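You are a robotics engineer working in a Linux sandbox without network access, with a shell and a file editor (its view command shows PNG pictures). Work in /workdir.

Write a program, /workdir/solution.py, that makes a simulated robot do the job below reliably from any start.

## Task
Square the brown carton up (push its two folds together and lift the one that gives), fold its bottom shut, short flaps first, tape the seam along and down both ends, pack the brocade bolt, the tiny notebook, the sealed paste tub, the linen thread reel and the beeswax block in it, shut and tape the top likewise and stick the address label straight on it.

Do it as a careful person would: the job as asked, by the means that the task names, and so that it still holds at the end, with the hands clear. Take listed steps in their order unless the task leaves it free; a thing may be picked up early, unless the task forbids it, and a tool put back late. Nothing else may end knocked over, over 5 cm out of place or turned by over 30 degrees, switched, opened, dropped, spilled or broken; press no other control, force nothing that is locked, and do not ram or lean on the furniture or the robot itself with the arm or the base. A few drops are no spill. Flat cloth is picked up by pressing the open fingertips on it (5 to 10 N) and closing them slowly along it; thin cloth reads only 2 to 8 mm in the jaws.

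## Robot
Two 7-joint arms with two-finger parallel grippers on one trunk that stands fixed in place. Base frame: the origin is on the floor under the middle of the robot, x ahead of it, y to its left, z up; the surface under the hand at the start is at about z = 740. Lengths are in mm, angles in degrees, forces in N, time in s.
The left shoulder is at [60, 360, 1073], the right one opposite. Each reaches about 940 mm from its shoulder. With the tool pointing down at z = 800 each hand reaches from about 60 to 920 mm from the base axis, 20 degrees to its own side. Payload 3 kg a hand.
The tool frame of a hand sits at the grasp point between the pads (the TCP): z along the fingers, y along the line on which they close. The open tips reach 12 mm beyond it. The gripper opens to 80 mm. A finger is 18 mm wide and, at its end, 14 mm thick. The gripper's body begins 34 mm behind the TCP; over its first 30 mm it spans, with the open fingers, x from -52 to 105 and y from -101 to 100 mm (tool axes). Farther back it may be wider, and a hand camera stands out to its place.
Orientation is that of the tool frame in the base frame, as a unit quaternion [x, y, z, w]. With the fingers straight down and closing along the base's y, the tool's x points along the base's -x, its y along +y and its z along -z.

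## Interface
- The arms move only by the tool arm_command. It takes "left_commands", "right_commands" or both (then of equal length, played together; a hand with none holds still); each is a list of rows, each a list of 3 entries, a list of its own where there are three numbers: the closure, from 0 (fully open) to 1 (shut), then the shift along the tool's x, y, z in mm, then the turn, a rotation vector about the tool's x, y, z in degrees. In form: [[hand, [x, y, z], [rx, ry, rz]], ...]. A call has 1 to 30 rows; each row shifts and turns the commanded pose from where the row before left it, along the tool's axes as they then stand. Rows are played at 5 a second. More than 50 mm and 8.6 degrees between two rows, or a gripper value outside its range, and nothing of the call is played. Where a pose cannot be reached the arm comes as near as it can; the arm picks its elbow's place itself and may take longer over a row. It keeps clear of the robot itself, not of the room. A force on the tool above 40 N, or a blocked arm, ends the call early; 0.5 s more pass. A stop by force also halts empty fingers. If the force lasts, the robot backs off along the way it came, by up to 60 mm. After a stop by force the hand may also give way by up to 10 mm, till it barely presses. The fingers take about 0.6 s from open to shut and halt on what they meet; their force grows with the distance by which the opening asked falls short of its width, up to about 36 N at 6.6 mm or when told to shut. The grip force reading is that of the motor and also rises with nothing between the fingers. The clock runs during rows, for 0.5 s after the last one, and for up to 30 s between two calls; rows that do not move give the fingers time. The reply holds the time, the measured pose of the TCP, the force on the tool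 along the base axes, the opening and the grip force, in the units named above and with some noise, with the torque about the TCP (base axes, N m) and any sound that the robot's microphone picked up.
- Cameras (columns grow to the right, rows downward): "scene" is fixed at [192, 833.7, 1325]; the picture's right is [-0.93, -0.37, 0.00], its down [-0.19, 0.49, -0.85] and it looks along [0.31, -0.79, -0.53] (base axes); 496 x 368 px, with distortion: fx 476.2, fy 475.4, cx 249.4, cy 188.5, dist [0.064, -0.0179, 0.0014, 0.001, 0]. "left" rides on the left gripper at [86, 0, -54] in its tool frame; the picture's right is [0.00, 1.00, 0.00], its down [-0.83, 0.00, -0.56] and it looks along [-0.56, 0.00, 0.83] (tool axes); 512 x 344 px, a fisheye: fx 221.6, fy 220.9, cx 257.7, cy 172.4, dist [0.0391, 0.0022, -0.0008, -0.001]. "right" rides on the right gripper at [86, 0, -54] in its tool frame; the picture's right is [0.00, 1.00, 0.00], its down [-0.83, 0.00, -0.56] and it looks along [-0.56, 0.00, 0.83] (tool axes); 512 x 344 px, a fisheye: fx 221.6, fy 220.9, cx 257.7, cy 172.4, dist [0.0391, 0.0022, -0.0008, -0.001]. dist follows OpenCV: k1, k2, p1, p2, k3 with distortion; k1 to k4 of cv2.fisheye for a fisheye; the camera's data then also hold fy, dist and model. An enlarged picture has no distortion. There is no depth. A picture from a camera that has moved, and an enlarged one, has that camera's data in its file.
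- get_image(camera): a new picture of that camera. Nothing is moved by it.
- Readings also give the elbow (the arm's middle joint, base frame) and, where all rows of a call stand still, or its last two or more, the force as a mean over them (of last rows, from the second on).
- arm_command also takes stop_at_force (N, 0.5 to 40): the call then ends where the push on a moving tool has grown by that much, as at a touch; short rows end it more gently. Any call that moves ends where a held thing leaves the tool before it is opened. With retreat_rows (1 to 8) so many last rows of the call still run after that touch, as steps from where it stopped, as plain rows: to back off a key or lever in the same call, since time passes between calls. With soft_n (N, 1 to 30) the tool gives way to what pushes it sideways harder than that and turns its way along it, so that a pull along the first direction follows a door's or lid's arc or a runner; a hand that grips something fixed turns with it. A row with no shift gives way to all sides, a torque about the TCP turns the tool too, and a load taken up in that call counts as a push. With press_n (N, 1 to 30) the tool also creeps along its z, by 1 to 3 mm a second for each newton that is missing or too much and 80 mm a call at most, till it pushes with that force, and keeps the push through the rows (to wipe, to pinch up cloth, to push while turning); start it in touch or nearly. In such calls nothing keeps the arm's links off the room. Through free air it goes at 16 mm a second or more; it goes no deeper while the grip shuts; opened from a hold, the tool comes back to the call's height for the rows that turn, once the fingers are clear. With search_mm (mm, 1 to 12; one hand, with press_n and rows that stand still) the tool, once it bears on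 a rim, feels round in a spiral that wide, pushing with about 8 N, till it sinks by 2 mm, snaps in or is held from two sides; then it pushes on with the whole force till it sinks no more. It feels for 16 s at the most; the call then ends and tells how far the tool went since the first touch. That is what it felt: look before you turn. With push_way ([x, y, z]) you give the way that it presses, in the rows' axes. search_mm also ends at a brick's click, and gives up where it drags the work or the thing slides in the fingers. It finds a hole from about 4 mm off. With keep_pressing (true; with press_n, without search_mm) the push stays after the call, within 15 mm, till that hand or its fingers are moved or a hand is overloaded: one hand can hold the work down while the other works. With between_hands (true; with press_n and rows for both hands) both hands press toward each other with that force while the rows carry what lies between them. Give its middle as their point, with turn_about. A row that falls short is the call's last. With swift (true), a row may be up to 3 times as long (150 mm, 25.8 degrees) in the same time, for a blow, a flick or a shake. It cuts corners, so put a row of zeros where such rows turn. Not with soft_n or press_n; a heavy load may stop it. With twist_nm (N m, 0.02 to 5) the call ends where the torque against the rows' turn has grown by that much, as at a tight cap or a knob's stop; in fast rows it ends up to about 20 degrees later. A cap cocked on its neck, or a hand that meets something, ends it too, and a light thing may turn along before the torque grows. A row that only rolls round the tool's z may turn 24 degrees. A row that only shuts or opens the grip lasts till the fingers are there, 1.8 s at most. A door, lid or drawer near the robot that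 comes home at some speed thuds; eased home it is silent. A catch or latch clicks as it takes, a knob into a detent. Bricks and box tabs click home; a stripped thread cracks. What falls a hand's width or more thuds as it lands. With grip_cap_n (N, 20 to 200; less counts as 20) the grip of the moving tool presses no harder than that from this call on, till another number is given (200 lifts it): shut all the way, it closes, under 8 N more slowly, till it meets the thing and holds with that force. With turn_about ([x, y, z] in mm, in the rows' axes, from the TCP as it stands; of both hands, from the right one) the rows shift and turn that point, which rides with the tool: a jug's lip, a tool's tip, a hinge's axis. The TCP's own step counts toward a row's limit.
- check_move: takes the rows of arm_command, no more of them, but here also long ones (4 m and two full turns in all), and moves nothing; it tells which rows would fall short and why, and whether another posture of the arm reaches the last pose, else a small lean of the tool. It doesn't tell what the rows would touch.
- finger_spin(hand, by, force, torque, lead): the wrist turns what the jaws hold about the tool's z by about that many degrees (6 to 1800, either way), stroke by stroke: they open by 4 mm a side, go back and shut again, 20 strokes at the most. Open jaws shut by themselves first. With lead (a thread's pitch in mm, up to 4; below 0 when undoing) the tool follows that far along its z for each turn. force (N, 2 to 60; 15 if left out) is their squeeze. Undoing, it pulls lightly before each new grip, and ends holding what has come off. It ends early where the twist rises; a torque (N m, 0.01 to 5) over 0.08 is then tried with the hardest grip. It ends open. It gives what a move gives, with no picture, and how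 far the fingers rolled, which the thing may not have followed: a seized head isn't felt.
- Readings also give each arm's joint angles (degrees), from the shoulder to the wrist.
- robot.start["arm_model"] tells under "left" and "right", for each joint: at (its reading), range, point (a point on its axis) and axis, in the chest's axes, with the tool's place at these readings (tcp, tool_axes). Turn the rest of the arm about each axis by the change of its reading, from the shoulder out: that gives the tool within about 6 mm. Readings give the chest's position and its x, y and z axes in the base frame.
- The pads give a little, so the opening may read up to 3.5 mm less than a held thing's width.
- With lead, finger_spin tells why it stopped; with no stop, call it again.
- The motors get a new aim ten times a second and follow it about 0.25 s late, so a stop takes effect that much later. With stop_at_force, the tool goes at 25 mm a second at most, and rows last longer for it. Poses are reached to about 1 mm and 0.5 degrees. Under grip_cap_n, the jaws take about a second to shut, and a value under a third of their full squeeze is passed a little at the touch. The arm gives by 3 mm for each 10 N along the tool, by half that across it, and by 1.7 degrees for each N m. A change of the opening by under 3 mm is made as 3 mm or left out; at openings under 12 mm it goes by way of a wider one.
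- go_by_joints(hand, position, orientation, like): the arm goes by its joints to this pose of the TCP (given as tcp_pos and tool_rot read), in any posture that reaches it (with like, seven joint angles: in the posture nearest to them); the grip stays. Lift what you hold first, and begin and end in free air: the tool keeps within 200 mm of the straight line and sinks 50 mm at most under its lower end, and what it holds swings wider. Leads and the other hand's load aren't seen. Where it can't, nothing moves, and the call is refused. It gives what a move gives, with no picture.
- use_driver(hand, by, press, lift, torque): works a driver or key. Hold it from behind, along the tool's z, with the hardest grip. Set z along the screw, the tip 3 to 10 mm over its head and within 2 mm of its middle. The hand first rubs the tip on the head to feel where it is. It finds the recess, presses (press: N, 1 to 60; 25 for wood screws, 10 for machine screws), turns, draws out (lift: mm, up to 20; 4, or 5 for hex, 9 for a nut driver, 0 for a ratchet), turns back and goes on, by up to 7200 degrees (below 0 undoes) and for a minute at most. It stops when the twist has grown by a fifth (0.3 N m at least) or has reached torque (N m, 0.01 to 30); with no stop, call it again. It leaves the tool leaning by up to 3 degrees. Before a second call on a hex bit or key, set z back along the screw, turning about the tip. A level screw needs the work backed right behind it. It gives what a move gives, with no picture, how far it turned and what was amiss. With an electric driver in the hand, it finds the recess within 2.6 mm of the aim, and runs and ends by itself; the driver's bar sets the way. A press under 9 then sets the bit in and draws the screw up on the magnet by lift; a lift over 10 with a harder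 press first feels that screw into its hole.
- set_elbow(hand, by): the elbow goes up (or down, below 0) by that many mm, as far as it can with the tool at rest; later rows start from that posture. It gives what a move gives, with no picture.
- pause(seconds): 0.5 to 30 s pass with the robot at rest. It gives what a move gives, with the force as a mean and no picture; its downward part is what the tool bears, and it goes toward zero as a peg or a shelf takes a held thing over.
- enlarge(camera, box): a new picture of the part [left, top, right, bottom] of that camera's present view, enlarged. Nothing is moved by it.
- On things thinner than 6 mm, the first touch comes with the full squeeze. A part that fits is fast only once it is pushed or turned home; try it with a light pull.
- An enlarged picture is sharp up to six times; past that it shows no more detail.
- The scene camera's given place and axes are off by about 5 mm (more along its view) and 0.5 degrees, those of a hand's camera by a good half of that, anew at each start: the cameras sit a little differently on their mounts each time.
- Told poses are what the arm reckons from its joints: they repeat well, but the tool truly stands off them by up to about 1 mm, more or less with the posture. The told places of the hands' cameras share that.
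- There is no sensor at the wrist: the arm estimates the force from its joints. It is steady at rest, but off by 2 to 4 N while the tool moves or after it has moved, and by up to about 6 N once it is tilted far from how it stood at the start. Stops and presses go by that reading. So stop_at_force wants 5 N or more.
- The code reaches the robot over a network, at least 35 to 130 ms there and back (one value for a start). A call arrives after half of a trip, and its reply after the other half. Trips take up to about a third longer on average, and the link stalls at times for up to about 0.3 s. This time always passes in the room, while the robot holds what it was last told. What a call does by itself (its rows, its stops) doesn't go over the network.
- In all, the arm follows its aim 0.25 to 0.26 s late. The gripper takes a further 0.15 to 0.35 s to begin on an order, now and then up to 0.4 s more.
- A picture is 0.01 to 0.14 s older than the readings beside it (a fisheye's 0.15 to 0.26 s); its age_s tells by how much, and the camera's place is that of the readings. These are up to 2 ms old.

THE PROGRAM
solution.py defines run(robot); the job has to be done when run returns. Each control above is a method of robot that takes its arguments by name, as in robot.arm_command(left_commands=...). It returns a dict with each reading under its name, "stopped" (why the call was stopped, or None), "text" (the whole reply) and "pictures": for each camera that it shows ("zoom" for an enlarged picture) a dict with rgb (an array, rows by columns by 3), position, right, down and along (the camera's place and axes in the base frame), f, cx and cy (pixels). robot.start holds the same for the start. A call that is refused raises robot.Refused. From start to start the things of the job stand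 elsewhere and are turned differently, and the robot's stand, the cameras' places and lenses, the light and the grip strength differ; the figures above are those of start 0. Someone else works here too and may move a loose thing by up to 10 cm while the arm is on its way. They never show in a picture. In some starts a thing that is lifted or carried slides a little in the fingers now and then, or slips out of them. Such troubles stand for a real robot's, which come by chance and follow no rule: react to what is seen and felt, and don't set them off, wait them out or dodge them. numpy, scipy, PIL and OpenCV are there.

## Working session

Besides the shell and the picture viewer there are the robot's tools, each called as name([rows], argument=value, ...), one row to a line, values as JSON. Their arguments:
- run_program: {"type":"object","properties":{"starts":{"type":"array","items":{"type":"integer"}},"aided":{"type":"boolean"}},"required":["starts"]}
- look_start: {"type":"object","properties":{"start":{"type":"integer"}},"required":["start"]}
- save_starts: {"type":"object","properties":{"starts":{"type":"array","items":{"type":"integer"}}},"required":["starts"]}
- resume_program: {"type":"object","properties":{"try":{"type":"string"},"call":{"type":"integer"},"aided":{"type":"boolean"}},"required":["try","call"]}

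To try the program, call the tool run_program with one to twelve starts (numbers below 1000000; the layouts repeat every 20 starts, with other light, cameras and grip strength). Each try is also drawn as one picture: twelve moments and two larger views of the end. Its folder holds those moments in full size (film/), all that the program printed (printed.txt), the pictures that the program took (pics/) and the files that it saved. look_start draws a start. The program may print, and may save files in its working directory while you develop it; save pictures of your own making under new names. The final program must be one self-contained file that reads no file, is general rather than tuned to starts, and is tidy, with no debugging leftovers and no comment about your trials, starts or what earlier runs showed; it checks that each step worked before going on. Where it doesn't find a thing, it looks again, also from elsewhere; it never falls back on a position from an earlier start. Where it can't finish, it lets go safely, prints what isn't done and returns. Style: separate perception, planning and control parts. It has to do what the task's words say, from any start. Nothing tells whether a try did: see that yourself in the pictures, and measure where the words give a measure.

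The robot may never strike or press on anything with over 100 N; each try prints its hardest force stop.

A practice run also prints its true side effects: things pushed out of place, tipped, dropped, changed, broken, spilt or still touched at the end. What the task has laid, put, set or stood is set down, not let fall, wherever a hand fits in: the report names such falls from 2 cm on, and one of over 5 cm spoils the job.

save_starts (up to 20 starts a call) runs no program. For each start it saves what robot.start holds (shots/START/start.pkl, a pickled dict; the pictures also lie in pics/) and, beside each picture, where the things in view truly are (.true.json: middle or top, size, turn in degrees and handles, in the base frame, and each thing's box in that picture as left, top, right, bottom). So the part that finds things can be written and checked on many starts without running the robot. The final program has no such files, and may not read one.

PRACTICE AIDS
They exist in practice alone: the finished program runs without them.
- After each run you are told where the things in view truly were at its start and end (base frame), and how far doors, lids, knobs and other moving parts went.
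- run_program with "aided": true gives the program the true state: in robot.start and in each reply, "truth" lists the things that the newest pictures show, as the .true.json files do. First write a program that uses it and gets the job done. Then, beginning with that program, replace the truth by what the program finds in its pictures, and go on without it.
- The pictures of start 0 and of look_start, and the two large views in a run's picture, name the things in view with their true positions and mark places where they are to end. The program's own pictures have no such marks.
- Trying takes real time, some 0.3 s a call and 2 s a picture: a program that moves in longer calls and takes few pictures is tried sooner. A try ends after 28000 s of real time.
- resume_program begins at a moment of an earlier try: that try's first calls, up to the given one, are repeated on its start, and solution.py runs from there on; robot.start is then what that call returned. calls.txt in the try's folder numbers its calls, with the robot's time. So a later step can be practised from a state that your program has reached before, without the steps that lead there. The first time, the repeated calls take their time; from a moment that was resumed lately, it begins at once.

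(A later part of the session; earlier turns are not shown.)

```bash
cd /workdir; python3 tools/final.py '088_*'; python3 - <<'EOF'
import cv2
im=cv2.imread('/tmp/m2.png'); cv2.imwrite('/tmp/m2.png',cv2.resize(im,None,fx=.75,fy=.75,interpolation=cv2.INTER_AREA))
EOF
```

```text
(no output)
```

View /tmp/m.png

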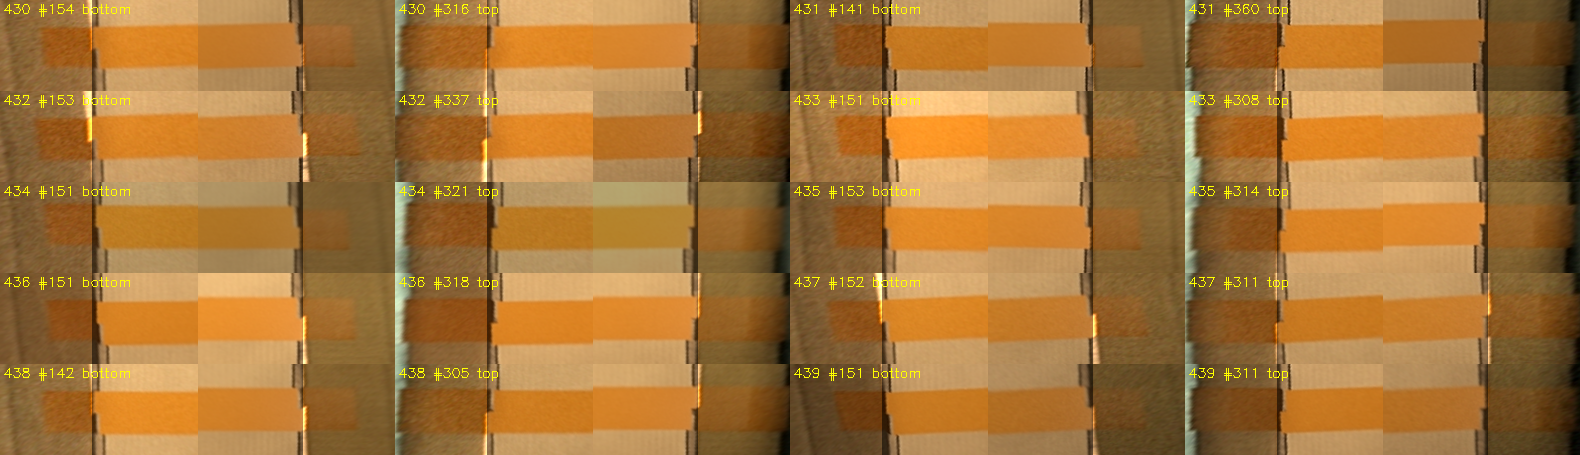

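View /tmp/m2.png

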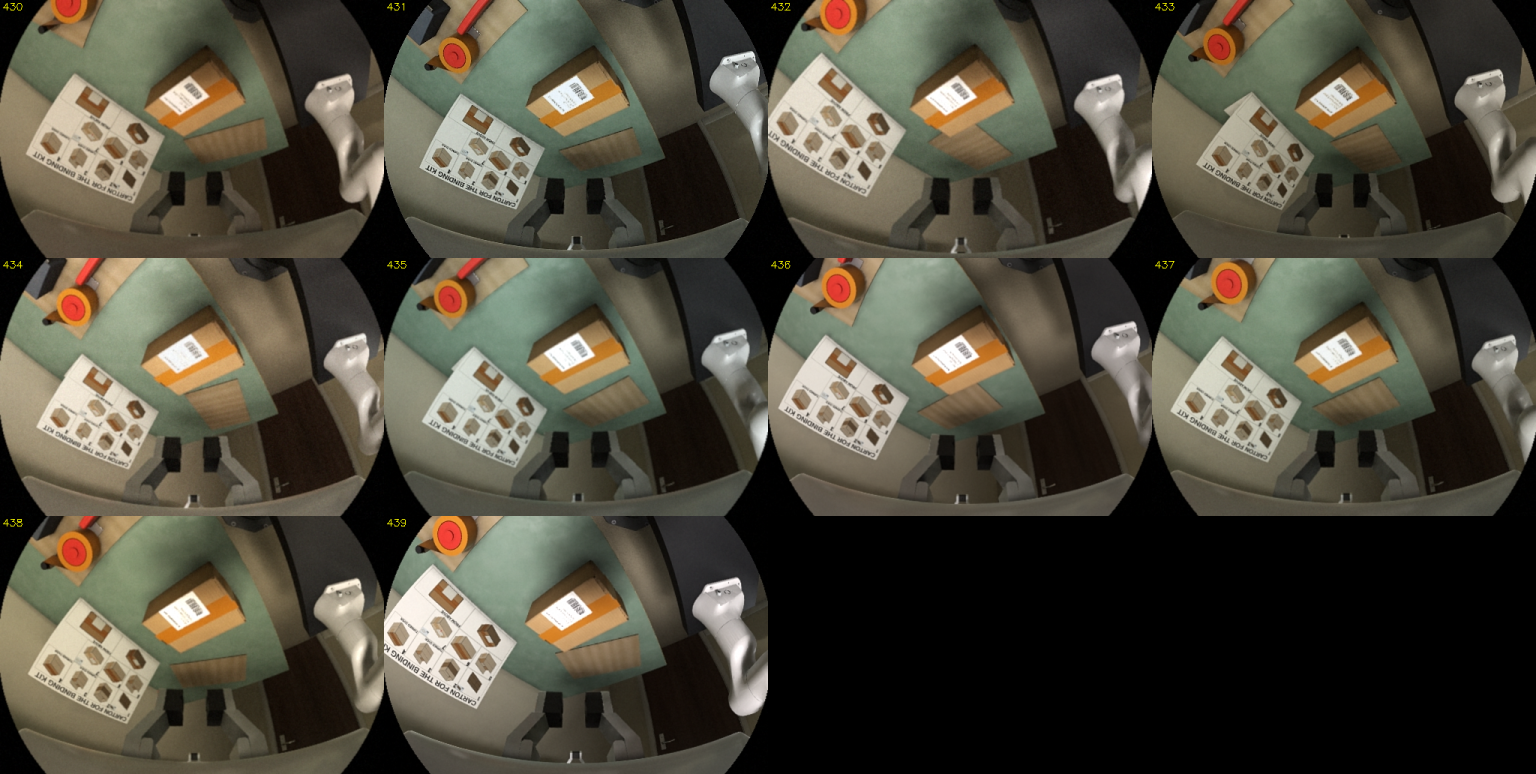

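```bash
cd /workdir; for s in 430 431 432; do echo $s; awk '{d=$2-p; p=$2; if ($2>630 && $2<720) printf "%s%.1f ", ($4=="get_image"?"I":""), d}' runs/088_start$s/calls.txt; echo; done; cmp solution.py /tmp/final_088.py && echo same
```

```text
430
4.1 I0.0 5.2 I0.1 5.4 I0.0 1.9 1.7 1.7 1.4 1.1 1.7 3.9 6.0 I0.1 2.0 2.8 3.9 1.2 1.6 4.9 2.2 4.1 5.2 2.4 2.1 1.4 1.3 1.4 1.2 3.7 1.8 5.3 2.5 1.4 1.4 1.1 1.7 
431
3.8 I0.1 5.3 I0.2 6.0 I0.1 2.1 1.7 2.6 1.4 1.2 2.4 3.1 2.8 3.0 4.9 I0.0 I0.1 8.4 I0.1 6.9 I0.1 7.6 1.9 1.7 2.8 1.4 1.2 1.7 3.8 3.4 3.0 2.6 1.4 1.4 1.4 
432
1.9 1.1 1.8 1.3 1.2 1.7 3.8 5.6 I0.1 2.2 2.8 4.8 1.2 1.6 5.2 2.1 4.2 5.4 2.3 2.2 1.4 1.3 2.2 3.7 1.4 2.9 5.8 I0.1 I0.1 7.9 I0.1 10.4 
same
```

run_program(starts=[440,441,442,443,444,445,446,447,448,449])

```text
start 440: the program ran to its end; ended at 778 s after 291 calls; force stops 0; side effects: brocade bolt was let fall 3 cm into its place; picture: runs/089_start440/film.png
truly, at the start (base frame, mm): brown carton middle [465.0, 8.0, 742.0], turned -73.0 degrees; brocade bolt middle [570.0, 407.0, 758.0], turned -61.0 degrees; brown carton inside top [422.0, -4.0, 818.0], turned -73.0 degrees; tiny notebook middle [654.0, 343.0, 755.0], turned -67.0 degrees; sealed paste tub middle [560.0, 295.0, 765.0], turned -63.0 degrees; linen thread reel middle [470.0, 242.0, 765.0], turned -63.0 degrees; beeswax block middle [448.0, 338.0, 756.0], turned -55.0 degrees; address label middle [503.0, -558.0, 821.0], turned -89.0 degrees; brown carton back wall middle [508.0, -135.0, 751.0], turned to 178.0 degrees (shut 90.0, open 0.0); brown carton back top flap middle [593.0, -110.0, 751.0], turned to 0.0 degrees (shut 90.0, open 0.0); brown carton right wall middle [518.0, -169.0, 744.0], turned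 to 2.0 degrees (shut 90.0, open 0.0); brown carton right top flap middle [599.0, -144.0, 744.0], turned to -0.0 degrees (shut 90.0, open 0.0); brown carton back bottom flap middle [423.0, -161.0, 751.0], turned to 0.0 degrees (shut 90.0, open 0.0); brown carton right bottom flap middle [437.0, -193.0, 744.0], turned to -0.0 degrees (shut 90.0, open 0.0); goods board middle [533.0, 337.0, 743.0], turned -63.0 degrees; brown carton front top flap middle [550.0, 34.0, 742.0], turned to 0.0 degrees (shut 90.0, open 0.0)
truly, at the end (base frame, mm): brown carton middle [471.0, -49.0, 792.0], turned -178.0 degrees; address label middle [466.0, -11.0, 845.0], turned -89.0 degrees; brown carton back top flap middle [462.0, 66.0, 843.0], turned to 90.4 degrees (shut 90.0, open 0.0); brown carton front top flap middle [470.0, -11.0, 843.0], turned to 90.4 degrees (shut 90.0, open 0.0); brown carton right top flap middle [392.0, 27.0, 837.0], turned to 92.7 degrees (shut 90.0, open 0.0); brown carton left top flap middle [540.0, 28.0, 836.0], turned to 94.0 degrees (shut 90.0, open 0.0); brown carton back wall middle [460.0, 104.0, 792.0], turned to 92.5 degrees (shut 90.0, open 0.0); brown carton left wall middle [578.0, 31.0, 792.0], turned to 87.5 degrees (shut 90.0, open 0.0); brown carton right wall middle [354.0, 24.0, 792.0], turned to 87.5 degrees (shut 90.0, open 0.0); brown carton front bottom flap middle [470.0, -11.0, 742.0], turned to 90.0 degrees (shut 90.0, open 0.0); goods board middle [533.0, 337.0, 743.0], turned -63.0 degrees
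truly, parts that move: brown carton back wall turns from 90 (shut) to 0 (open) degrees: 178 at the start, 48.1 to 178 on the way, 92.5 at the end; brown carton back top flap turns from 90 (shut) to 0 (open) degrees: 0 at the start, -152.3 to 90.4 on the way, 90.4 at the end; brown carton right wall turns from 90 (shut) to 0 (open) degrees: 2 at the start, 2 to 131.9 on the way, 87.5 at the end; brown carton right top flap turns from 90 (shut) to 0 (open) degrees: -0 at the start, -0 to 156.2 on the way, 92.7 at the end; brown carton back bottom flap turns from 90 (shut) to 0 (open) degrees: 0 at the start, 0 to 90.5 on the way, 90 at the end; brown carton right bottom flap turns from 90 (shut) to 0 (open) degrees: -0 at the start, -0 to 158.4 on the way, 89.7 at the end; brown carton front top flap turns from 90 (shut) to 0 (open) degrees: 0 at the start, -151.4 to 90.4 on the way, 90.4 at the end; brown carton left wall turns from 90 (shut) to 0 (open) degrees: 2 at the start, 2 to 98.5 on the way, 87.5 at the end
The carton is packed, taped and labelled.

start 441: the program ran to its end; ended at 789 s after 294 calls; force stops 0; side effects: brocade bolt was let fall 3 cm into its place; picture: runs/089_start441/film.png
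truly, at the start (base frame, mm): brown carton middle [636.0, 65.0, 742.0], turned -69.0 degrees; brocade bolt middle [642.0, 474.0, 758.0], turned 0.0 degrees; brown carton inside top [595.0, 49.0, 818.0], turned -69.0 degrees; tiny notebook middle [739.0, 515.0, 755.0], turned -6.0 degrees; sealed paste tub middle [735.0, 410.0, 765.0], turned -2.0 degrees; linen thread reel middle [735.0, 305.0, 765.0], turned -2.0 degrees; beeswax block middle [641.0, 334.0, 756.0], turned 6.0 degrees; address label middle [620.0, -453.0, 821.0], turned -90.0 degrees; brown carton back bottom flap middle [608.0, -106.0, 751.0], turned to 0.0 degrees (shut 90.0, open 0.0); brown carton right bottom flap middle [624.0, -138.0, 744.0], turned to -0.0 degrees (shut 90.0, open 0.0); goods board middle [684.0, 407.0, 743.0], turned -2.0 degrees; brown carton front bottom flap middle [553.0, 33.0, 742.0], turned to 0.0 degrees (shut 90.0, open 0.0); brown carton back wall middle [690.0, -74.0, 751.0], turned to 178.0 degrees (shut 90.0, open 0.0); brown carton left bottom flap middle [544.0, 67.0, 748.0], turned to 0.0 degrees (shut 90.0, open 0.0); red tape gun middle [631.0, -300.0, 775.0], turned 0.0 degrees; brown carton left wall middle [624.0, 98.0, 748.0], turned to 2.0 degrees (shut 90.0, open 0.0)
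truly, at the end (base frame, mm): brown carton middle [536.0, -44.0, 792.0], turned -180.0 degrees; address label middle [532.0, -7.0, 845.0], turned -91.0 degrees; brown carton back top flap middle [529.0, 71.0, 843.0], turned to 90.4 degrees (shut 90.0, open 0.0); brown carton front top flap middle [536.0, -6.0, 843.0], turned to 90.4 degrees (shut 90.0, open 0.0); brown carton right top flap middle [458.0, 33.0, 837.0], turned to 93.3 degrees (shut 90.0, open 0.0); brown carton left top flap middle [606.0, 32.0, 836.0], turned to 94.0 degrees (shut 90.0, open 0.0); brown carton back wall middle [528.0, 109.0, 792.0], turned to 92.5 degrees (shut 90.0, open 0.0); brown carton right wall middle [420.0, 32.0, 792.0], turned to 87.5 degrees (shut 90.0, open 0.0); brown carton left wall middle [644.0, 33.0, 792.0], turned to 87.5 degrees (shut 90.0, open 0.0)
truly, parts that move: brown carton back bottom flap turns from 90 (shut) to 0 (open) degrees: 0 at the start, 0 to 90.4 on the way, 90 at the end; brown carton right bottom flap turns from 90 (shut) to 0 (open) degrees: -0 at the start, -0 to 158.9 on the way, 89.7 at the end; brown carton front bottom flap turns from 90 (shut) to 0 (open) degrees: 0 at the start, 0 to 90.4 on the way, 90 at the end; brown carton back wall turns from 90 (shut) to 0 (open) degrees: 178 at the start, 48.2 to 178 on the way, 92.5 at the end; brown carton left bottom flap turns from 90 (shut) to 0 (open) degrees: 0 at the start, 0 to 153.7 on the way, 89.7 at the end; brown carton left wall turns from 90 (shut) to 0 (open) degrees: 2 at the start, 2 to 97.4 on the way, 87.5 at the end; brown carton left top flap turns from 90 (shut) to 0 (open) degrees: 0 at the start, 0 to 158.2 on the way, 94 at the end; brown carton front top flap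 turns from 90 (shut) to 0 (open) degrees: 0 at the start, -151.4 to 90.4 on the way, 90.4 at the end
The carton is packed, taped and labelled.

start 442: the program ran to its end; ended at 782 s after 287 calls; force stops 0; side effects: none; picture: runs/089_start442/film.png
truly, at the start (base frame, mm): brown carton middle [487.0, 177.0, 742.0], turned -93.0 degrees; brocade bolt middle [665.0, 402.0, 758.0], turned 104.0 degrees; brown carton inside top [443.0, 179.0, 818.0], turned -93.0 degrees; tiny notebook middle [601.0, 485.0, 755.0], turned 98.0 degrees; sealed paste tub middle [703.0, 507.0, 765.0], turned 102.0 degrees; linen thread reel middle [805.0, 534.0, 765.0], turned 102.0 degrees; beeswax block middle [800.0, 436.0, 756.0], turned 110.0 degrees; address label middle [558.0, -369.0, 821.0], turned -95.0 degrees; brown carton back bottom flap middle [391.0, 31.0, 751.0], turned to 0.0 degrees (shut 90.0, open 0.0); brown carton back wall middle [480.0, 27.0, 751.0], turned to 178.0 degrees (shut 90.0, open 0.0); brown carton back top flap middle [569.0, 22.0, 751.0], turned to 0.0 degrees (shut 90.0, open 0.0); brown carton front bottom flap middle [399.0, 181.0, 742.0], turned to 0.0 degrees (shut 90.0, open 0.0); red tape gun middle [582.0, -218.0, 775.0], turned -5.0 degrees; brown carton left bottom flap middle [404.0, 216.0, 748.0], turned to 0.0 degrees (shut 90.0, open 0.0); brown carton left wall middle [489.0, 212.0, 748.0], turned to 2.0 degrees (shut 90.0, open 0.0); brown carton front top flap middle [576.0, 172.0, 742.0], turned to 0.0 degrees (shut 90.0, open 0.0)
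truly, at the end (base frame, mm): brown carton middle [496.0, 24.0, 792.0], turned 179.0 degrees; address label middle [494.0, 61.0, 845.0], turned -91.0 degrees; brown carton front top flap middle [497.0, 62.0, 843.0], turned to 90.4 degrees (shut 90.0, open 0.0); brown carton back top flap middle [492.0, 139.0, 843.0], turned to 90.4 degrees (shut 90.0, open 0.0); brown carton right top flap middle [421.0, 103.0, 837.0], turned to 93.1 degrees (shut 90.0, open 0.0); brown carton left top flap middle [568.0, 97.0, 837.0], turned to 93.8 degrees (shut 90.0, open 0.0); brown carton back wall middle [493.0, 177.0, 792.0], turned to 92.5 degrees (shut 90.0, open 0.0); brown carton right wall middle [383.0, 103.0, 792.0], turned to 87.5 degrees (shut 90.0, open 0.0); brown carton left wall middle [606.0, 98.0, 792.0], turned to 87.5 degrees (shut 90.0, open 0.0)
truly, parts that move: brown carton back bottom flap turns from 90 (shut) to 0 (open) degrees: 0 at the start, 0 to 90.5 on the way, 90 at the end; brown carton back wall turns from 90 (shut) to 0 (open) degrees: 178 at the start, 48.8 to 178 on the way, 92.5 at the end; brown carton back top flap turns from 90 (shut) to 0 (open) degrees: 0 at the start, -150.7 to 90.4 on the way, 90.4 at the end; brown carton front bottom flap turns from 90 (shut) to 0 (open) degrees: 0 at the start, 0 to 90.4 on the way, 90 at the end; brown carton left bottom flap turns from 90 (shut) to 0 (open) degrees: 0 at the start, 0 to 150.1 on the way, 89.7 at the end; brown carton left wall turns from 90 (shut) to 0 (open) degrees: 2 at the start, 2 to 98.1 on the way, 87.5 at the end; brown carton front top flap turns from 90 (shut) to 0 (open) degrees: 0 at the start, -151.2 to 90.4 on the way, 90.4 at the end; brown carton right wall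 turns from 90 (shut) to 0 (open) degrees: 2 at the start, 2 to 131.2 on the way, 87.5 at the end
The carton is packed, taped and labelled.

start 443: the program ran to its end; ended at 928 s after 356 calls; force stops 1, the hardest at 43 N; side effects: brocade bolt was let fall 3 cm into its place; picture: runs/089_start443/film.png
truly, at the start (base frame, mm): brown carton middle [514.0, 154.0, 742.0], turned -93.0 degrees; brocade bolt middle [597.0, 565.0, 758.0], turned -66.0 degrees; brown carton inside top [470.0, 156.0, 818.0], turned -93.0 degrees; tiny notebook middle [674.0, 493.0, 755.0], turned -72.0 degrees; sealed paste tub middle [576.0, 454.0, 765.0], turned -68.0 degrees; linen thread reel middle [481.0, 410.0, 765.0], turned -68.0 degrees; beeswax block middle [469.0, 508.0, 756.0], turned -60.0 degrees; address label middle [494.0, -366.0, 821.0], turned -89.0 degrees; brown carton back wall middle [507.0, 4.0, 751.0], turned to 178.0 degrees (shut 90.0, open 0.0); brown carton back bottom flap middle [419.0, 8.0, 751.0], turned to 0.0 degrees (shut 90.0, open 0.0); brown carton back top flap middle [596.0, 0.0, 751.0], turned to 0.0 degrees (shut 90.0, open 0.0); brown carton front bottom flap middle [426.0, 158.0, 742.0], turned to 0.0 degrees (shut 90.0, open 0.0); brown carton left wall middle [516.0, 189.0, 748.0], turned to 2.0 degrees (shut 90.0, open 0.0); brown carton left bottom flap middle [431.0, 193.0, 748.0], turned to 0.0 degrees (shut 90.0, open 0.0); brown carton front top flap middle [603.0, 149.0, 742.0], turned to 0.0 degrees (shut 90.0, open 0.0); brown carton left top flap middle [601.0, 185.0, 748.0], turned to 0.0 degrees (shut 90.0, open 0.0)
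truly, at the end (base frame, mm): brown carton middle [450.0, 57.0, 792.0], turned -176.0 degrees; address label middle [443.0, 95.0, 845.0], turned -85.0 degrees; brown carton front top flap middle [447.0, 95.0, 843.0], turned to 90.4 degrees (shut 90.0, open 0.0); brown carton back top flap middle [435.0, 172.0, 843.0], turned to 90.3 degrees (shut 90.0, open 0.0); brown carton right top flap middle [367.0, 130.0, 839.0], turned to 90.9 degrees (shut 90.0, open 0.0); brown carton left top flap middle [515.0, 138.0, 836.0], turned to 95.2 degrees (shut 90.0, open 0.0); brown carton back wall middle [432.0, 210.0, 792.0], turned to 92.5 degrees (shut 90.0, open 0.0); brown carton right wall middle [329.0, 126.0, 792.0], turned to 87.5 degrees (shut 90.0, open 0.0); brown carton left wall middle [552.0, 142.0, 792.0], turned to 87.5 degrees (shut 90.0, open 0.0); brown carton back bottom flap middle [435.0, 172.0, 742.0], turned to 90.0 degrees (shut 90.0, open 0.0)
truly, parts that move: brown carton back wall turns from 90 (shut) to 0 (open) degrees: 178 at the start, 48.3 to 178 on the way, 92.5 at the end; brown carton back bottom flap turns from 90 (shut) to 0 (open) degrees: 0 at the start, 0 to 90.4 on the way, 90 at the end; brown carton back top flap turns from 90 (shut) to 0 (open) degrees: 0 at the start, -151.4 to 90.4 on the way, 90.3 at the end; brown carton front bottom flap turns from 90 (shut) to 0 (open) degrees: 0 at the start, -0.1 to 90.4 on the way, 90 at the end; brown carton left wall turns from 90 (shut) to 0 (open) degrees: 2 at the start, 2 to 97.4 on the way, 87.5 at the end; brown carton left bottom flap turns from 90 (shut) to 0 (open) degrees: 0 at the start, 0 to 152.2 on the way, 89.7 at the end; brown carton front top flap turns from 90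 (shut) to 0 (open) degrees: 0 at the start, -150.6 to 90.4 on the way, 90.4 at the end; brown carton left top flap turns from 90 (shut) to 0 (open) degrees: 0 at the start, 0 to 160.5 on the way, 95.2 at the end
Trouble while trying to pack the beeswax block: stopped in row 5 (left hand): the held thing left the tool; the commanded pose is now the measured one
Trouble while trying to tape its top: stopped in row 8 (left hand): the force on the tool passed its limit at 43 N (the readings are from after the stop); the commanded pose is now the measured one
The carton is packed, taped and labelled.

start 444: the program ran to its end; ended at 927 s after 348 calls; force stops 0; side effects: none; picture: runs/089_start444/film.png
truly, at the start (base frame, mm): brown carton middle [466.0, -34.0, 742.0], turned -89.0 degrees; brocade bolt middle [571.0, 343.0, 758.0], turned -56.0 degrees; brown carton inside top [421.0, -35.0, 818.0], turned -89.0 degrees; tiny notebook middle [660.0, 286.0, 755.0], turned -62.0 degrees; sealed paste tub middle [571.0, 230.0, 765.0], turned -58.0 degrees; linen thread reel middle [485.0, 170.0, 765.0], turned -58.0 degrees; beeswax block middle [455.0, 264.0, 756.0], turned -50.0 degrees; address label middle [543.0, -523.0, 821.0], turned -89.0 degrees; goods board middle [540.0, 270.0, 743.0], turned -58.0 degrees; brown carton back top flap middle [558.0, -183.0, 751.0], turned to 0.0 degrees (shut 90.0, open 0.0); carton leaflet middle [860.0, -89.0, 873.0], turned -89.0 degrees; brown carton front top flap middle [555.0, -33.0, 742.0], turned to 0.0 degrees (shut 90.0, open 0.0); brown carton left top flap middle [550.0, 2.0, 748.0], turned to 0.0 degrees (shut 90.0, open 0.0); brown carton back wall middle [469.0, -184.0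, 751.0], turned to 178.0 degrees (shut 90.0, open 0.0); brown carton left wall middle [465.0, 1.0, 748.0], turned to 2.0 degrees (shut 90.0, open 0.0); red tape gun middle [551.0, -369.0, 775.0], turned 1.0 degrees
truly, at the end (base frame, mm): brown carton middle [517.0, -84.0, 792.0], turned 180.0 degrees; address label middle [513.0, -45.0, 845.0], turned -91.0 degrees; brown carton front top flap middle [517.0, -46.0, 843.0], turned to 90.4 degrees (shut 90.0, open 0.0); brown carton back top flap middle [511.0, 31.0, 843.0], turned to 90.4 degrees (shut 90.0, open 0.0); brown carton right top flap middle [441.0, -5.0, 837.0], turned to 93.4 degrees (shut 90.0, open 0.0); brown carton left top flap middle [588.0, -9.0, 837.0], turned to 93.7 degrees (shut 90.0, open 0.0); brown carton back wall middle [512.0, 70.0, 792.0], turned to 92.5 degrees (shut 90.0, open 0.0); brown carton right wall middle [403.0, -7.0, 792.0], turned to 87.5 degrees (shut 90.0, open 0.0); brown carton left wall middle [626.0, -7.0, 792.0], turned to 87.5 degrees (shut 90.0, open 0.0); brown carton back bottom flap middle [511.0, 31.0, 742.0], turned to 90.0 degrees (shut 90.0, open 0.0); goods board middle [537.0, 284.0, 743.0], turned -62.0 degrees
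truly, parts that move: brown carton back top flap turns from 90 (shut) to 0 (open) degrees: 0 at the start, -151.8 to 90.5 on the way, 90.4 at the end; brown carton front top flap turns from 90 (shut) to 0 (open) degrees: 0 at the start, -151.3 to 90.4 on the way, 90.4 at the end; brown carton left top flap turns from 90 (shut) to 0 (open) degrees: 0 at the start, 0 to 157.9 on the way, 93.7 at the end; brown carton back wall turns from 90 (shut) to 0 (open) degrees: 178 at the start, 47.6 to 178 on the way, 92.5 at the end; brown carton left wall turns from 90 (shut) to 0 (open) degrees: 2 at the start, 2 to 98.3 on the way, 87.5 at the end; brown carton back bottom flap turns from 90 (shut) to 0 (open) degrees: 0 at the start, 0 to 90.4 on the way, 90 at the end; brown carton front bottom flap turns from 90 (shut) to 0 (open) degrees: 0 at the start, -0.2 to 90.4 on the way, 90 at the end; brown carton left bottom flap turns from 90 (shut) to 0 (open) degrees: 0 at the start, 0 to 152.6 on the way, 89.7 at the end
Trouble while trying to tape its bottom: stopped in row 9 (right hand): the held thing left the tool; the commanded pose is now the measured one
The carton is packed, taped and labelled.

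start 445: the program ran to its end; ended at 794 s after 302 calls; force stops 0; side effects: brocade bolt was let fall 3 cm into its place; picture: runs/089_start445/film.png
truly, at the start (base frame, mm): brown carton middle [608.0, 148.0, 742.0], turned -60.0 degrees; brocade bolt middle [766.0, 501.0, 758.0], turned -74.0 degrees; brown carton inside top [569.0, 126.0, 818.0], turned -60.0 degrees; tiny notebook middle [832.0, 419.0, 755.0], turned -80.0 degrees; sealed paste tub middle [730.0, 394.0, 765.0], turned -76.0 degrees; linen thread reel middle [630.0, 364.0, 765.0], turned -76.0 degrees; beeswax block middle [631.0, 463.0, 756.0], turned -68.0 degrees; address label middle [648.0, -396.0, 821.0], turned -78.0 degrees; brown carton back bottom flap middle [606.0, -26.0, 751.0], turned to 0.0 degrees (shut 90.0, open 0.0); brown carton right bottom flap middle [627.0, -54.0, 744.0], turned to -0.0 degrees (shut 90.0, open 0.0); brown carton back wall middle [683.0, 18.0, 751.0], turned to 178.0 degrees (shut 90.0, open 0.0); brown carton right wall middle [701.0, -12.0, 744.0], turned to 2.0 degrees (shut 90.0, open 0.0); brown carton front bottom flap middle [531.0, 104.0, 742.0], turned to 0.0 degrees (shut 90.0, open 0.0); brown carton left bottom flap middle [517.0, 136.0, 748.0], turned to 0.0 degrees (shut 90.0, open 0.0); red tape gun middle [625.0, -244.0, 775.0], turned 12.0 degrees; brown carton back top flap middle [760.0, 63.0, 751.0], turned to 0.0 degrees (shut 90.0, open 0.0)
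truly, at the end (base frame, mm): brown carton middle [534.0, 17.0, 792.0], turned 179.0 degrees; address label middle [531.0, 55.0, 845.0], turned -92.0 degrees; brown carton back top flap middle [531.0, 133.0, 843.0], turned to 90.3 degrees (shut 90.0, open 0.0); brown carton front top flap middle [535.0, 55.0, 843.0], turned to 90.4 degrees (shut 90.0, open 0.0); brown carton right top flap middle [459.0, 97.0, 837.0], turned to 92.8 degrees (shut 90.0, open 0.0); brown carton left top flap middle [607.0, 91.0, 837.0], turned to 94.0 degrees (shut 90.0, open 0.0); brown carton back wall middle [532.0, 171.0, 792.0], turned to 92.5 degrees (shut 90.0, open 0.0); brown carton left wall middle [645.0, 92.0, 792.0], turned to 87.5 degrees (shut 90.0, open 0.0); brown carton right wall middle [421.0, 97.0, 792.0], turned to 87.5 degrees (shut 90.0, open 0.0)
truly, parts that move: brown carton back bottom flap turns from 90 (shut) to 0 (open) degrees: 0 at the start, 0 to 90.5 on the way, 90 at the end; brown carton right bottom flap turns from 90 (shut) to 0 (open) degrees: -0 at the start, -0 to 161.8 on the way, 89.7 at the end; brown carton back wall turns from 90 (shut) to 0 (open) degrees: 178 at the start, 48.2 to 178 on the way, 92.5 at the end; brown carton right wall turns from 90 (shut) to 0 (open) degrees: 2 at the start, 2 to 131.8 on the way, 87.5 at the end; brown carton front bottom flap turns from 90 (shut) to 0 (open) degrees: 0 at the start, -0.2 to 90.5 on the way, 90 at the end; brown carton left bottom flap turns from 90 (shut) to 0 (open) degrees: 0 at the start, 0 to 151.5 on the way, 89.7 at the end; brown carton back top flap turns from 90 (shut) to 0 (open) degrees: 0 at the start, -151 to 90.4 on the way, 90.3 at the end; brown carton left wall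 turns from 90 (shut) to 0 (open) degrees: 2 at the start, 2 to 97.6 on the way, 87.5 at the end
The carton is packed, taped and labelled.

start 446: the program ran to its end; ended at 788 s after 303 calls; force stops 0; side effects: brocade bolt was let fall 3 cm into its place; picture: runs/089_start446/film.png
truly, at the start (base frame, mm): brown carton middle [559.0, 60.0, 742.0], turned -100.0 degrees; brocade bolt middle [574.0, 503.0, 758.0], turned -19.0 degrees; brown carton inside top [515.0, 68.0, 818.0], turned -100.0 degrees; tiny notebook middle [679.0, 510.0, 755.0], turned -25.0 degrees; sealed paste tub middle [641.0, 413.0, 765.0], turned -21.0 degrees; linen thread reel middle [607.0, 313.0, 765.0], turned -21.0 degrees; beeswax block middle [528.0, 370.0, 756.0], turned -13.0 degrees; address label middle [536.0, -442.0, 821.0], turned -88.0 degrees; goods board middle [592.0, 426.0, 743.0], turned -21.0 degrees; brown carton back bottom flap middle [444.0, -71.0, 751.0], turned to 0.0 degrees (shut 90.0, open 0.0); brown carton back wall middle [532.0, -87.0, 751.0], turned to 178.0 degrees (shut 90.0, open 0.0); brown carton right bottom flap middle [442.0, -106.0, 744.0], turned to -0.0 degrees (shut 90.0, open 0.0); brown carton back top flap middle [619.0, -103.0, 751.0], turned to 0.0 degrees (shut 90.0, open 0.0); brown carton front bottom flap middle [471.0, 76.0, 742.0], turned to 0.0 degrees (shut 90.0, open 0.0); brown carton left bottom flap middle [482.0, 110.0, 748.0], turned to 0.0 degrees (shut 90.0, open 0.0); brown carton left wall middle [565.0, 95.0, 748.0], turned to 2.0 degrees (shut 90.0, open 0.0)
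truly, at the end (base frame, mm): brown carton middle [485.0, -16.0, 792.0], turned 180.0 degrees; address label middle [482.0, 22.0, 845.0], turned -90.0 degrees; brown carton front top flap middle [485.0, 22.0, 843.0], turned to 90.4 degrees (shut 90.0, open 0.0); brown carton back top flap middle [478.0, 99.0, 843.0], turned to 90.3 degrees (shut 90.0, open 0.0); brown carton right top flap middle [408.0, 62.0, 839.0], turned to 90.8 degrees (shut 90.0, open 0.0); brown carton left top flap middle [555.0, 59.0, 836.0], turned to 95.2 degrees (shut 90.0, open 0.0); brown carton back wall middle [478.0, 138.0, 792.0], turned to 92.5 degrees (shut 90.0, open 0.0); brown carton right wall middle [370.0, 61.0, 792.0], turned to 87.5 degrees (shut 90.0, open 0.0); brown carton left wall middle [593.0, 61.0, 792.0], turned to 87.5 degrees (shut 90.0, open 0.0); brown carton back bottom flap middle [478.0, 99.0, 742.0], turned to 90.0 degrees (shut 90.0, open 0.0)
truly, parts that move: brown carton back bottom flap turns from 90 (shut) to 0 (open) degrees: 0 at the start, 0 to 90.5 on the way, 90 at the end; brown carton back wall turns from 90 (shut) to 0 (open) degrees: 178 at the start, 48.4 to 178 on the way, 92.5 at the end; brown carton right bottom flap turns from 90 (shut) to 0 (open) degrees: -0 at the start, -0 to 162.8 on the way, 89.7 at the end; brown carton back top flap turns from 90 (shut) to 0 (open) degrees: 0 at the start, -151.8 to 90.4 on the way, 90.3 at the end; brown carton front bottom flap turns from 90 (shut) to 0 (open) degrees: 0 at the start, 0 to 90.5 on the way, 90 at the end; brown carton left bottom flap turns from 90 (shut) to 0 (open) degrees: 0 at the start, 0 to 150.8 on the way, 89.7 at the end; brown carton left wall turns from 90 (shut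) to 0 (open) degrees: 2 at the start, 2 to 98.3 on the way, 87.5 at the end; brown carton right wall turns from 90 (shut) to 0 (open) degrees: 2 at the start, 2 to 131.6 on the way, 87.5 at the end
The carton is packed, taped and labelled.

start 447: the program ran to its end; ended at 803 s after 299 calls; force stops 0; side effects: none; picture: runs/089_start447/film.png
truly, at the start (base frame, mm): brown carton middle [601.0, 32.0, 742.0], turned -84.0 degrees; brocade bolt middle [683.0, 396.0, 758.0], turned -79.0 degrees; brown carton inside top [557.0, 27.0, 818.0], turned -84.0 degrees; tiny notebook middle [743.0, 310.0, 755.0], turned -85.0 degrees; sealed paste tub middle [640.0, 293.0, 765.0], turned -81.0 degrees; linen thread reel middle [537.0, 271.0, 765.0], turned -81.0 degrees; beeswax block middle [546.0, 369.0, 756.0], turned -73.0 degrees; address label middle [619.0, -462.0, 821.0], turned -91.0 degrees; brown carton back bottom flap middle [529.0, -126.0, 751.0], turned to 0.0 degrees (shut 90.0, open 0.0); brown carton back wall middle [617.0, -117.0, 751.0], turned to 178.0 degrees (shut 90.0, open 0.0); brown carton right bottom flap middle [536.0, -161.0, 744.0], turned to -0.0 degrees (shut 90.0, open 0.0); brown carton front bottom flap middle [513.0, 23.0, 742.0], turned to 0.0 degrees (shut 90.0, open 0.0); brown carton left bottom flap middle [513.0, 58.0, 748.0], turned to 0.0 degrees (shut 90.0, open 0.0); brown carton back top flap middle [706.0, -108.0, 751.0], turned to 0.0 degrees (shut 90.0, open 0.0); brown carton left wall middle [598.0, 67.0, 748.0], turned to 2.0 degrees (shut 90.0, open 0.0); red tape gun middle [632.0, -308.0, 775.0], turned -1.0 degrees
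truly, at the end (base frame, mm): brown carton middle [533.0, -58.0, 792.0], turned -179.0 degrees; address label middle [530.0, -19.0, 845.0], turned -89.0 degrees; brown carton front top flap middle [532.0, -20.0, 843.0], turned to 90.3 degrees (shut 90.0, open 0.0); brown carton back top flap middle [525.0, 57.0, 843.0], turned to 90.4 degrees (shut 90.0, open 0.0); brown carton left top flap middle [602.0, 19.0, 838.0], turned to 91.7 degrees (shut 90.0, open 0.0); brown carton right top flap middle [455.0, 19.0, 836.0], turned to 94.3 degrees (shut 90.0, open 0.0); brown carton back wall middle [524.0, 96.0, 792.0], turned to 92.5 degrees (shut 90.0, open 0.0); brown carton right wall middle [417.0, 17.0, 792.0], turned to 87.5 degrees (shut 90.0, open 0.0); brown carton left wall middle [640.0, 21.0, 792.0], turned to 87.5 degrees (shut 90.0, open 0.0); brown carton back bottom flap middle [525.0, 57.0, 742.0], turned to 90.0 degrees (shut 90.0, open 0.0); goods board middle [627.0, 341.0, 743.0], turned -81.0 degrees
truly, parts that move: brown carton back bottom flap turns from 90 (shut) to 0 (open) degrees: 0 at the start, 0 to 90.4 on the way, 90 at the end; brown carton back wall turns from 90 (shut) to 0 (open) degrees: 178 at the start, 48.6 to 178 on the way, 92.5 at the end; brown carton right bottom flap turns from 90 (shut) to 0 (open) degrees: -0 at the start, -0 to 155 on the way, 89.7 at the end; brown carton front bottom flap turns from 90 (shut) to 0 (open) degrees: 0 at the start, 0 to 90.4 on the way, 90 at the end; brown carton left bottom flap turns from 90 (shut) to 0 (open) degrees: 0 at the start, 0 to 155.4 on the way, 89.7 at the end; brown carton back top flap turns from 90 (shut) to 0 (open) degrees: 0 at the start, -150.7 to 90.4 on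 the way, 90.4 at the end; brown carton left wall turns from 90 (shut) to 0 (open) degrees: 2 at the start, 2 to 97.6 on the way, 87.5 at the end; brown carton front top flap turns from 90 (shut) to 0 (open) degrees: 0 at the start, -150 to 90.4 on the way, 90.3 at the end
The carton is packed, taped and labelled.

start 448: the program ran to its end; ended at 765 s after 294 calls; force stops 0; side effects: none; picture: runs/089_start448/film.png
truly, at the start (base frame, mm): brocade bolt middle [663.0, 420.0, 758.0], turned -89.0 degrees; brown carton inside top [514.0, 99.0, 818.0], turned -85.0 degrees; tiny notebook middle [707.0, 324.0, 755.0], turned -95.0 degrees; sealed paste tub middle [602.0, 326.0, 765.0], turned -91.0 degrees; linen thread reel middle [496.0, 323.0, 765.0], turned -91.0 degrees; beeswax block middle [523.0, 418.0, 756.0], turned -83.0 degrees; address label middle [614.0, -414.0, 821.0], turned -95.0 degrees; brown carton back wall middle [571.0, -47.0, 751.0], turned to 178.0 degrees (shut 90.0, open 0.0); brown carton right wall middle [573.0, -82.0, 744.0], turned to 2.0 degrees (shut 90.0, open 0.0); brown carton back bottom flap middle [482.0, -54.0, 751.0], turned to 0.0 degrees (shut 90.0, open 0.0); brown carton back top flap middle [659.0, -40.0, 751.0], turned to 0.0 degrees (shut 90.0, open 0.0); brown carton right bottom flap middle [489.0, -89.0, 744.0], turned to -0.0 degrees (shut 90.0, open 0.0); brown carton right top flap middle [658.0, -75.0, 744.0], turned to -0.0 degrees (shut 90.0, open 0.0); brown carton left bottom flap middle [471.0, 131.0, 748.0], turned to 0.0 degrees (shut 90.0, open 0.0); goods board middle [597.0, 376.0, 743.0], turned -91.0 degrees; brown carton left wall middle [556.0, 138.0, 748.0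], turned to 2.0 degrees (shut 90.0, open 0.0)
truly, at the end (base frame, mm): brown carton middle [513.0, -24.0, 792.0], turned -179.0 degrees; address label middle [508.0, 14.0, 845.0], turned -89.0 degrees; brown carton front top flap middle [512.0, 15.0, 843.0], turned to 90.4 degrees (shut 90.0, open 0.0); brown carton back top flap middle [504.0, 92.0, 843.0], turned to 90.3 degrees (shut 90.0, open 0.0); brown carton right top flap middle [434.0, 53.0, 838.0], turned to 91.8 degrees (shut 90.0, open 0.0); brown carton left top flap middle [582.0, 53.0, 835.0], turned to 95.7 degrees (shut 90.0, open 0.0); brown carton back wall middle [503.0, 130.0, 792.0], turned to 92.5 degrees (shut 90.0, open 0.0); brown carton right wall middle [396.0, 51.0, 792.0], turned to 87.5 degrees (shut 90.0, open 0.0); brown carton left wall middle [620.0, 55.0, 792.0], turned to 87.5 degrees (shut 90.0, open 0.0); carton leaflet middle [896.0, 116.0, 873.0], turned -92.0 degrees; goods board middle [597.0, 376.0, 743.0], turned -91.0 degrees
truly, parts that move: brown carton back wall turns from 90 (shut) to 0 (open) degrees: 178 at the start, 48.7 to 178 on the way, 92.5 at the end; brown carton right wall turns from 90 (shut) to 0 (open) degrees: 2 at the start, 2 to 131.3 on the way, 87.5 at the end; brown carton back bottom flap turns from 90 (shut) to 0 (open) degrees: 0 at the start, 0 to 90.5 on the way, 90 at the end; brown carton back top flap turns from 90 (shut) to 0 (open) degrees: 0 at the start, -150.3 to 90.4 on the way, 90.3 at the end; brown carton right bottom flap turns from 90 (shut) to 0 (open) degrees: -0 at the start, -0 to 158.2 on the way, 89.7 at the end; brown carton right top flap turns from 90 (shut) to 0 (open) degrees: -0 at the start, -0 to 154.8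 on the way, 91.8 at the end; brown carton left bottom flap turns from 90 (shut) to 0 (open) degrees: 0 at the start, 0 to 153.5 on the way, 89.7 at the end; brown carton left wall turns from 90 (shut) to 0 (open) degrees: 2 at the start, 2 to 97.1 on the way, 87.5 at the end
The carton is packed, taped and labelled.

start 449: the program ran to its end; ended at 816 s after 309 calls; force stops 0; side effects: brocade bolt was let fall 2 cm into its place; picture: runs/089_start449/film.png
truly, at the start (base frame, mm): brown carton middle [670.0, 23.0, 742.0], turned -83.0 degrees; brocade bolt middle [714.0, 277.0, 758.0], turned 146.0 degrees; brown carton inside top [626.0, 17.0, 818.0], turned -83.0 degrees; tiny notebook middle [610.0, 296.0, 755.0], turned 140.0 degrees; sealed paste tub middle [672.0, 381.0, 765.0], turned 144.0 degrees; linen thread reel middle [729.0, 469.0, 765.0], turned 144.0 degrees; beeswax block middle [792.0, 394.0, 756.0], turned 152.0 degrees; address label middle [748.0, -477.0, 821.0], turned -93.0 degrees; brown carton back bottom flap middle [601.0, -137.0, 751.0], turned to 0.0 degrees (shut 90.0, open 0.0); brown carton front bottom flap middle [582.0, 12.0, 742.0], turned to 0.0 degrees (shut 90.0, open 0.0); brown carton left bottom flap middle [582.0, 47.0, 748.0], turned to 0.0 degrees (shut 90.0, open 0.0); brown carton right bottom flap middle [609.0, -171.0, 744.0], turned to -0.0 degrees (shut 90.0, open 0.0); brown carton back wall middle [689.0, -126.0, 751.0], turned to 178.0 degrees (shut 90.0, open 0.0); brown carton left wall middle [666.0, 58.0, 748.0], turned to 2.0 degrees (shut 90.0, open 0.0); brown carton right wall middle [693.0, -161.0, 744.0], turned to 2.0 degrees (shut 90.0, open 0.0); goods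 board middle [715.0, 356.0, 743.0], turned 144.0 degrees
truly, at the end (base frame, mm): brown carton middle [597.0, -16.0, 792.0], turned 170.0 degrees; address label middle [599.0, 24.0, 845.0], turned -102.0 degrees; brown carton front top flap middle [604.0, 22.0, 843.0], turned to 90.3 degrees (shut 90.0, open 0.0); brown carton back top flap middle [611.0, 99.0, 843.0], turned to 90.4 degrees (shut 90.0, open 0.0); brown carton left top flap middle [680.0, 46.0, 838.0], turned to 91.2 degrees (shut 90.0, open 0.0); brown carton right top flap middle [535.0, 75.0, 835.0], turned to 96.0 degrees (shut 90.0, open 0.0); brown carton back wall middle [618.0, 137.0, 792.0], turned to 92.5 degrees (shut 90.0, open 0.0); brown carton right wall middle [498.0, 80.0, 792.0], turned to 87.5 degrees (shut 90.0, open 0.0); brown carton left wall middle [718.0, 41.0, 792.0], turned to 87.5 degrees (shut 90.0, open 0.0); goods board middle [715.0, 356.0, 743.0], turned 144.0 degrees
truly, parts that move: brown carton back bottom flap turns from 90 (shut) to 0 (open) degrees: 0 at the start, -0.4 to 90.4 on the way, 90 at the end; brown carton front bottom flap turns from 90 (shut) to 0 (open) degrees: 0 at the start, -0.5 to 90.6 on the way, 90 at the end; brown carton left bottom flap turns from 90 (shut) to 0 (open) degrees: 0 at the start, 0 to 166.2 on the way, 89.7 at the end; brown carton right bottom flap turns from 90 (shut) to 0 (open) degrees: -0 at the start, -0 to 149.6 on the way, 89.7 at the end; brown carton back wall turns from 90 (shut) to 0 (open) degrees: 178 at the start, 48.6 to 178 on the way, 92.5 at the end; brown carton left wall turns from 90 (shut) to 0 (open) degrees: 2 at the start, 2 to 97.1 on the way, 87.5 at the end; brown carton right wall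 turns from 90 (shut) to 0 (open) degrees: 2 at the start, 2 to 131.4 on the way, 87.5 at the end; brown carton left top flap turns from 90 (shut) to 0 (open) degrees: 0 at the start, 0 to 152 on the way, 91.2 at the end
The carton is packed, taped and labelled.
```

```bash
cd /workdir && cmp solution.py /tmp/final_088.py && echo same && python3 tools/final.py '089_*' && ls -la /tmp/m.png /tmp/m2.png && wc solution.py
```

```text
same
-rw-r--r-- 1 agent agent  968796 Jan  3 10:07 /tmp/m.png
-rw-r--r-- 1 agent agent 2557765 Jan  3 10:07 /tmp/m2.png
  2358  14166 116171 solution.py
```

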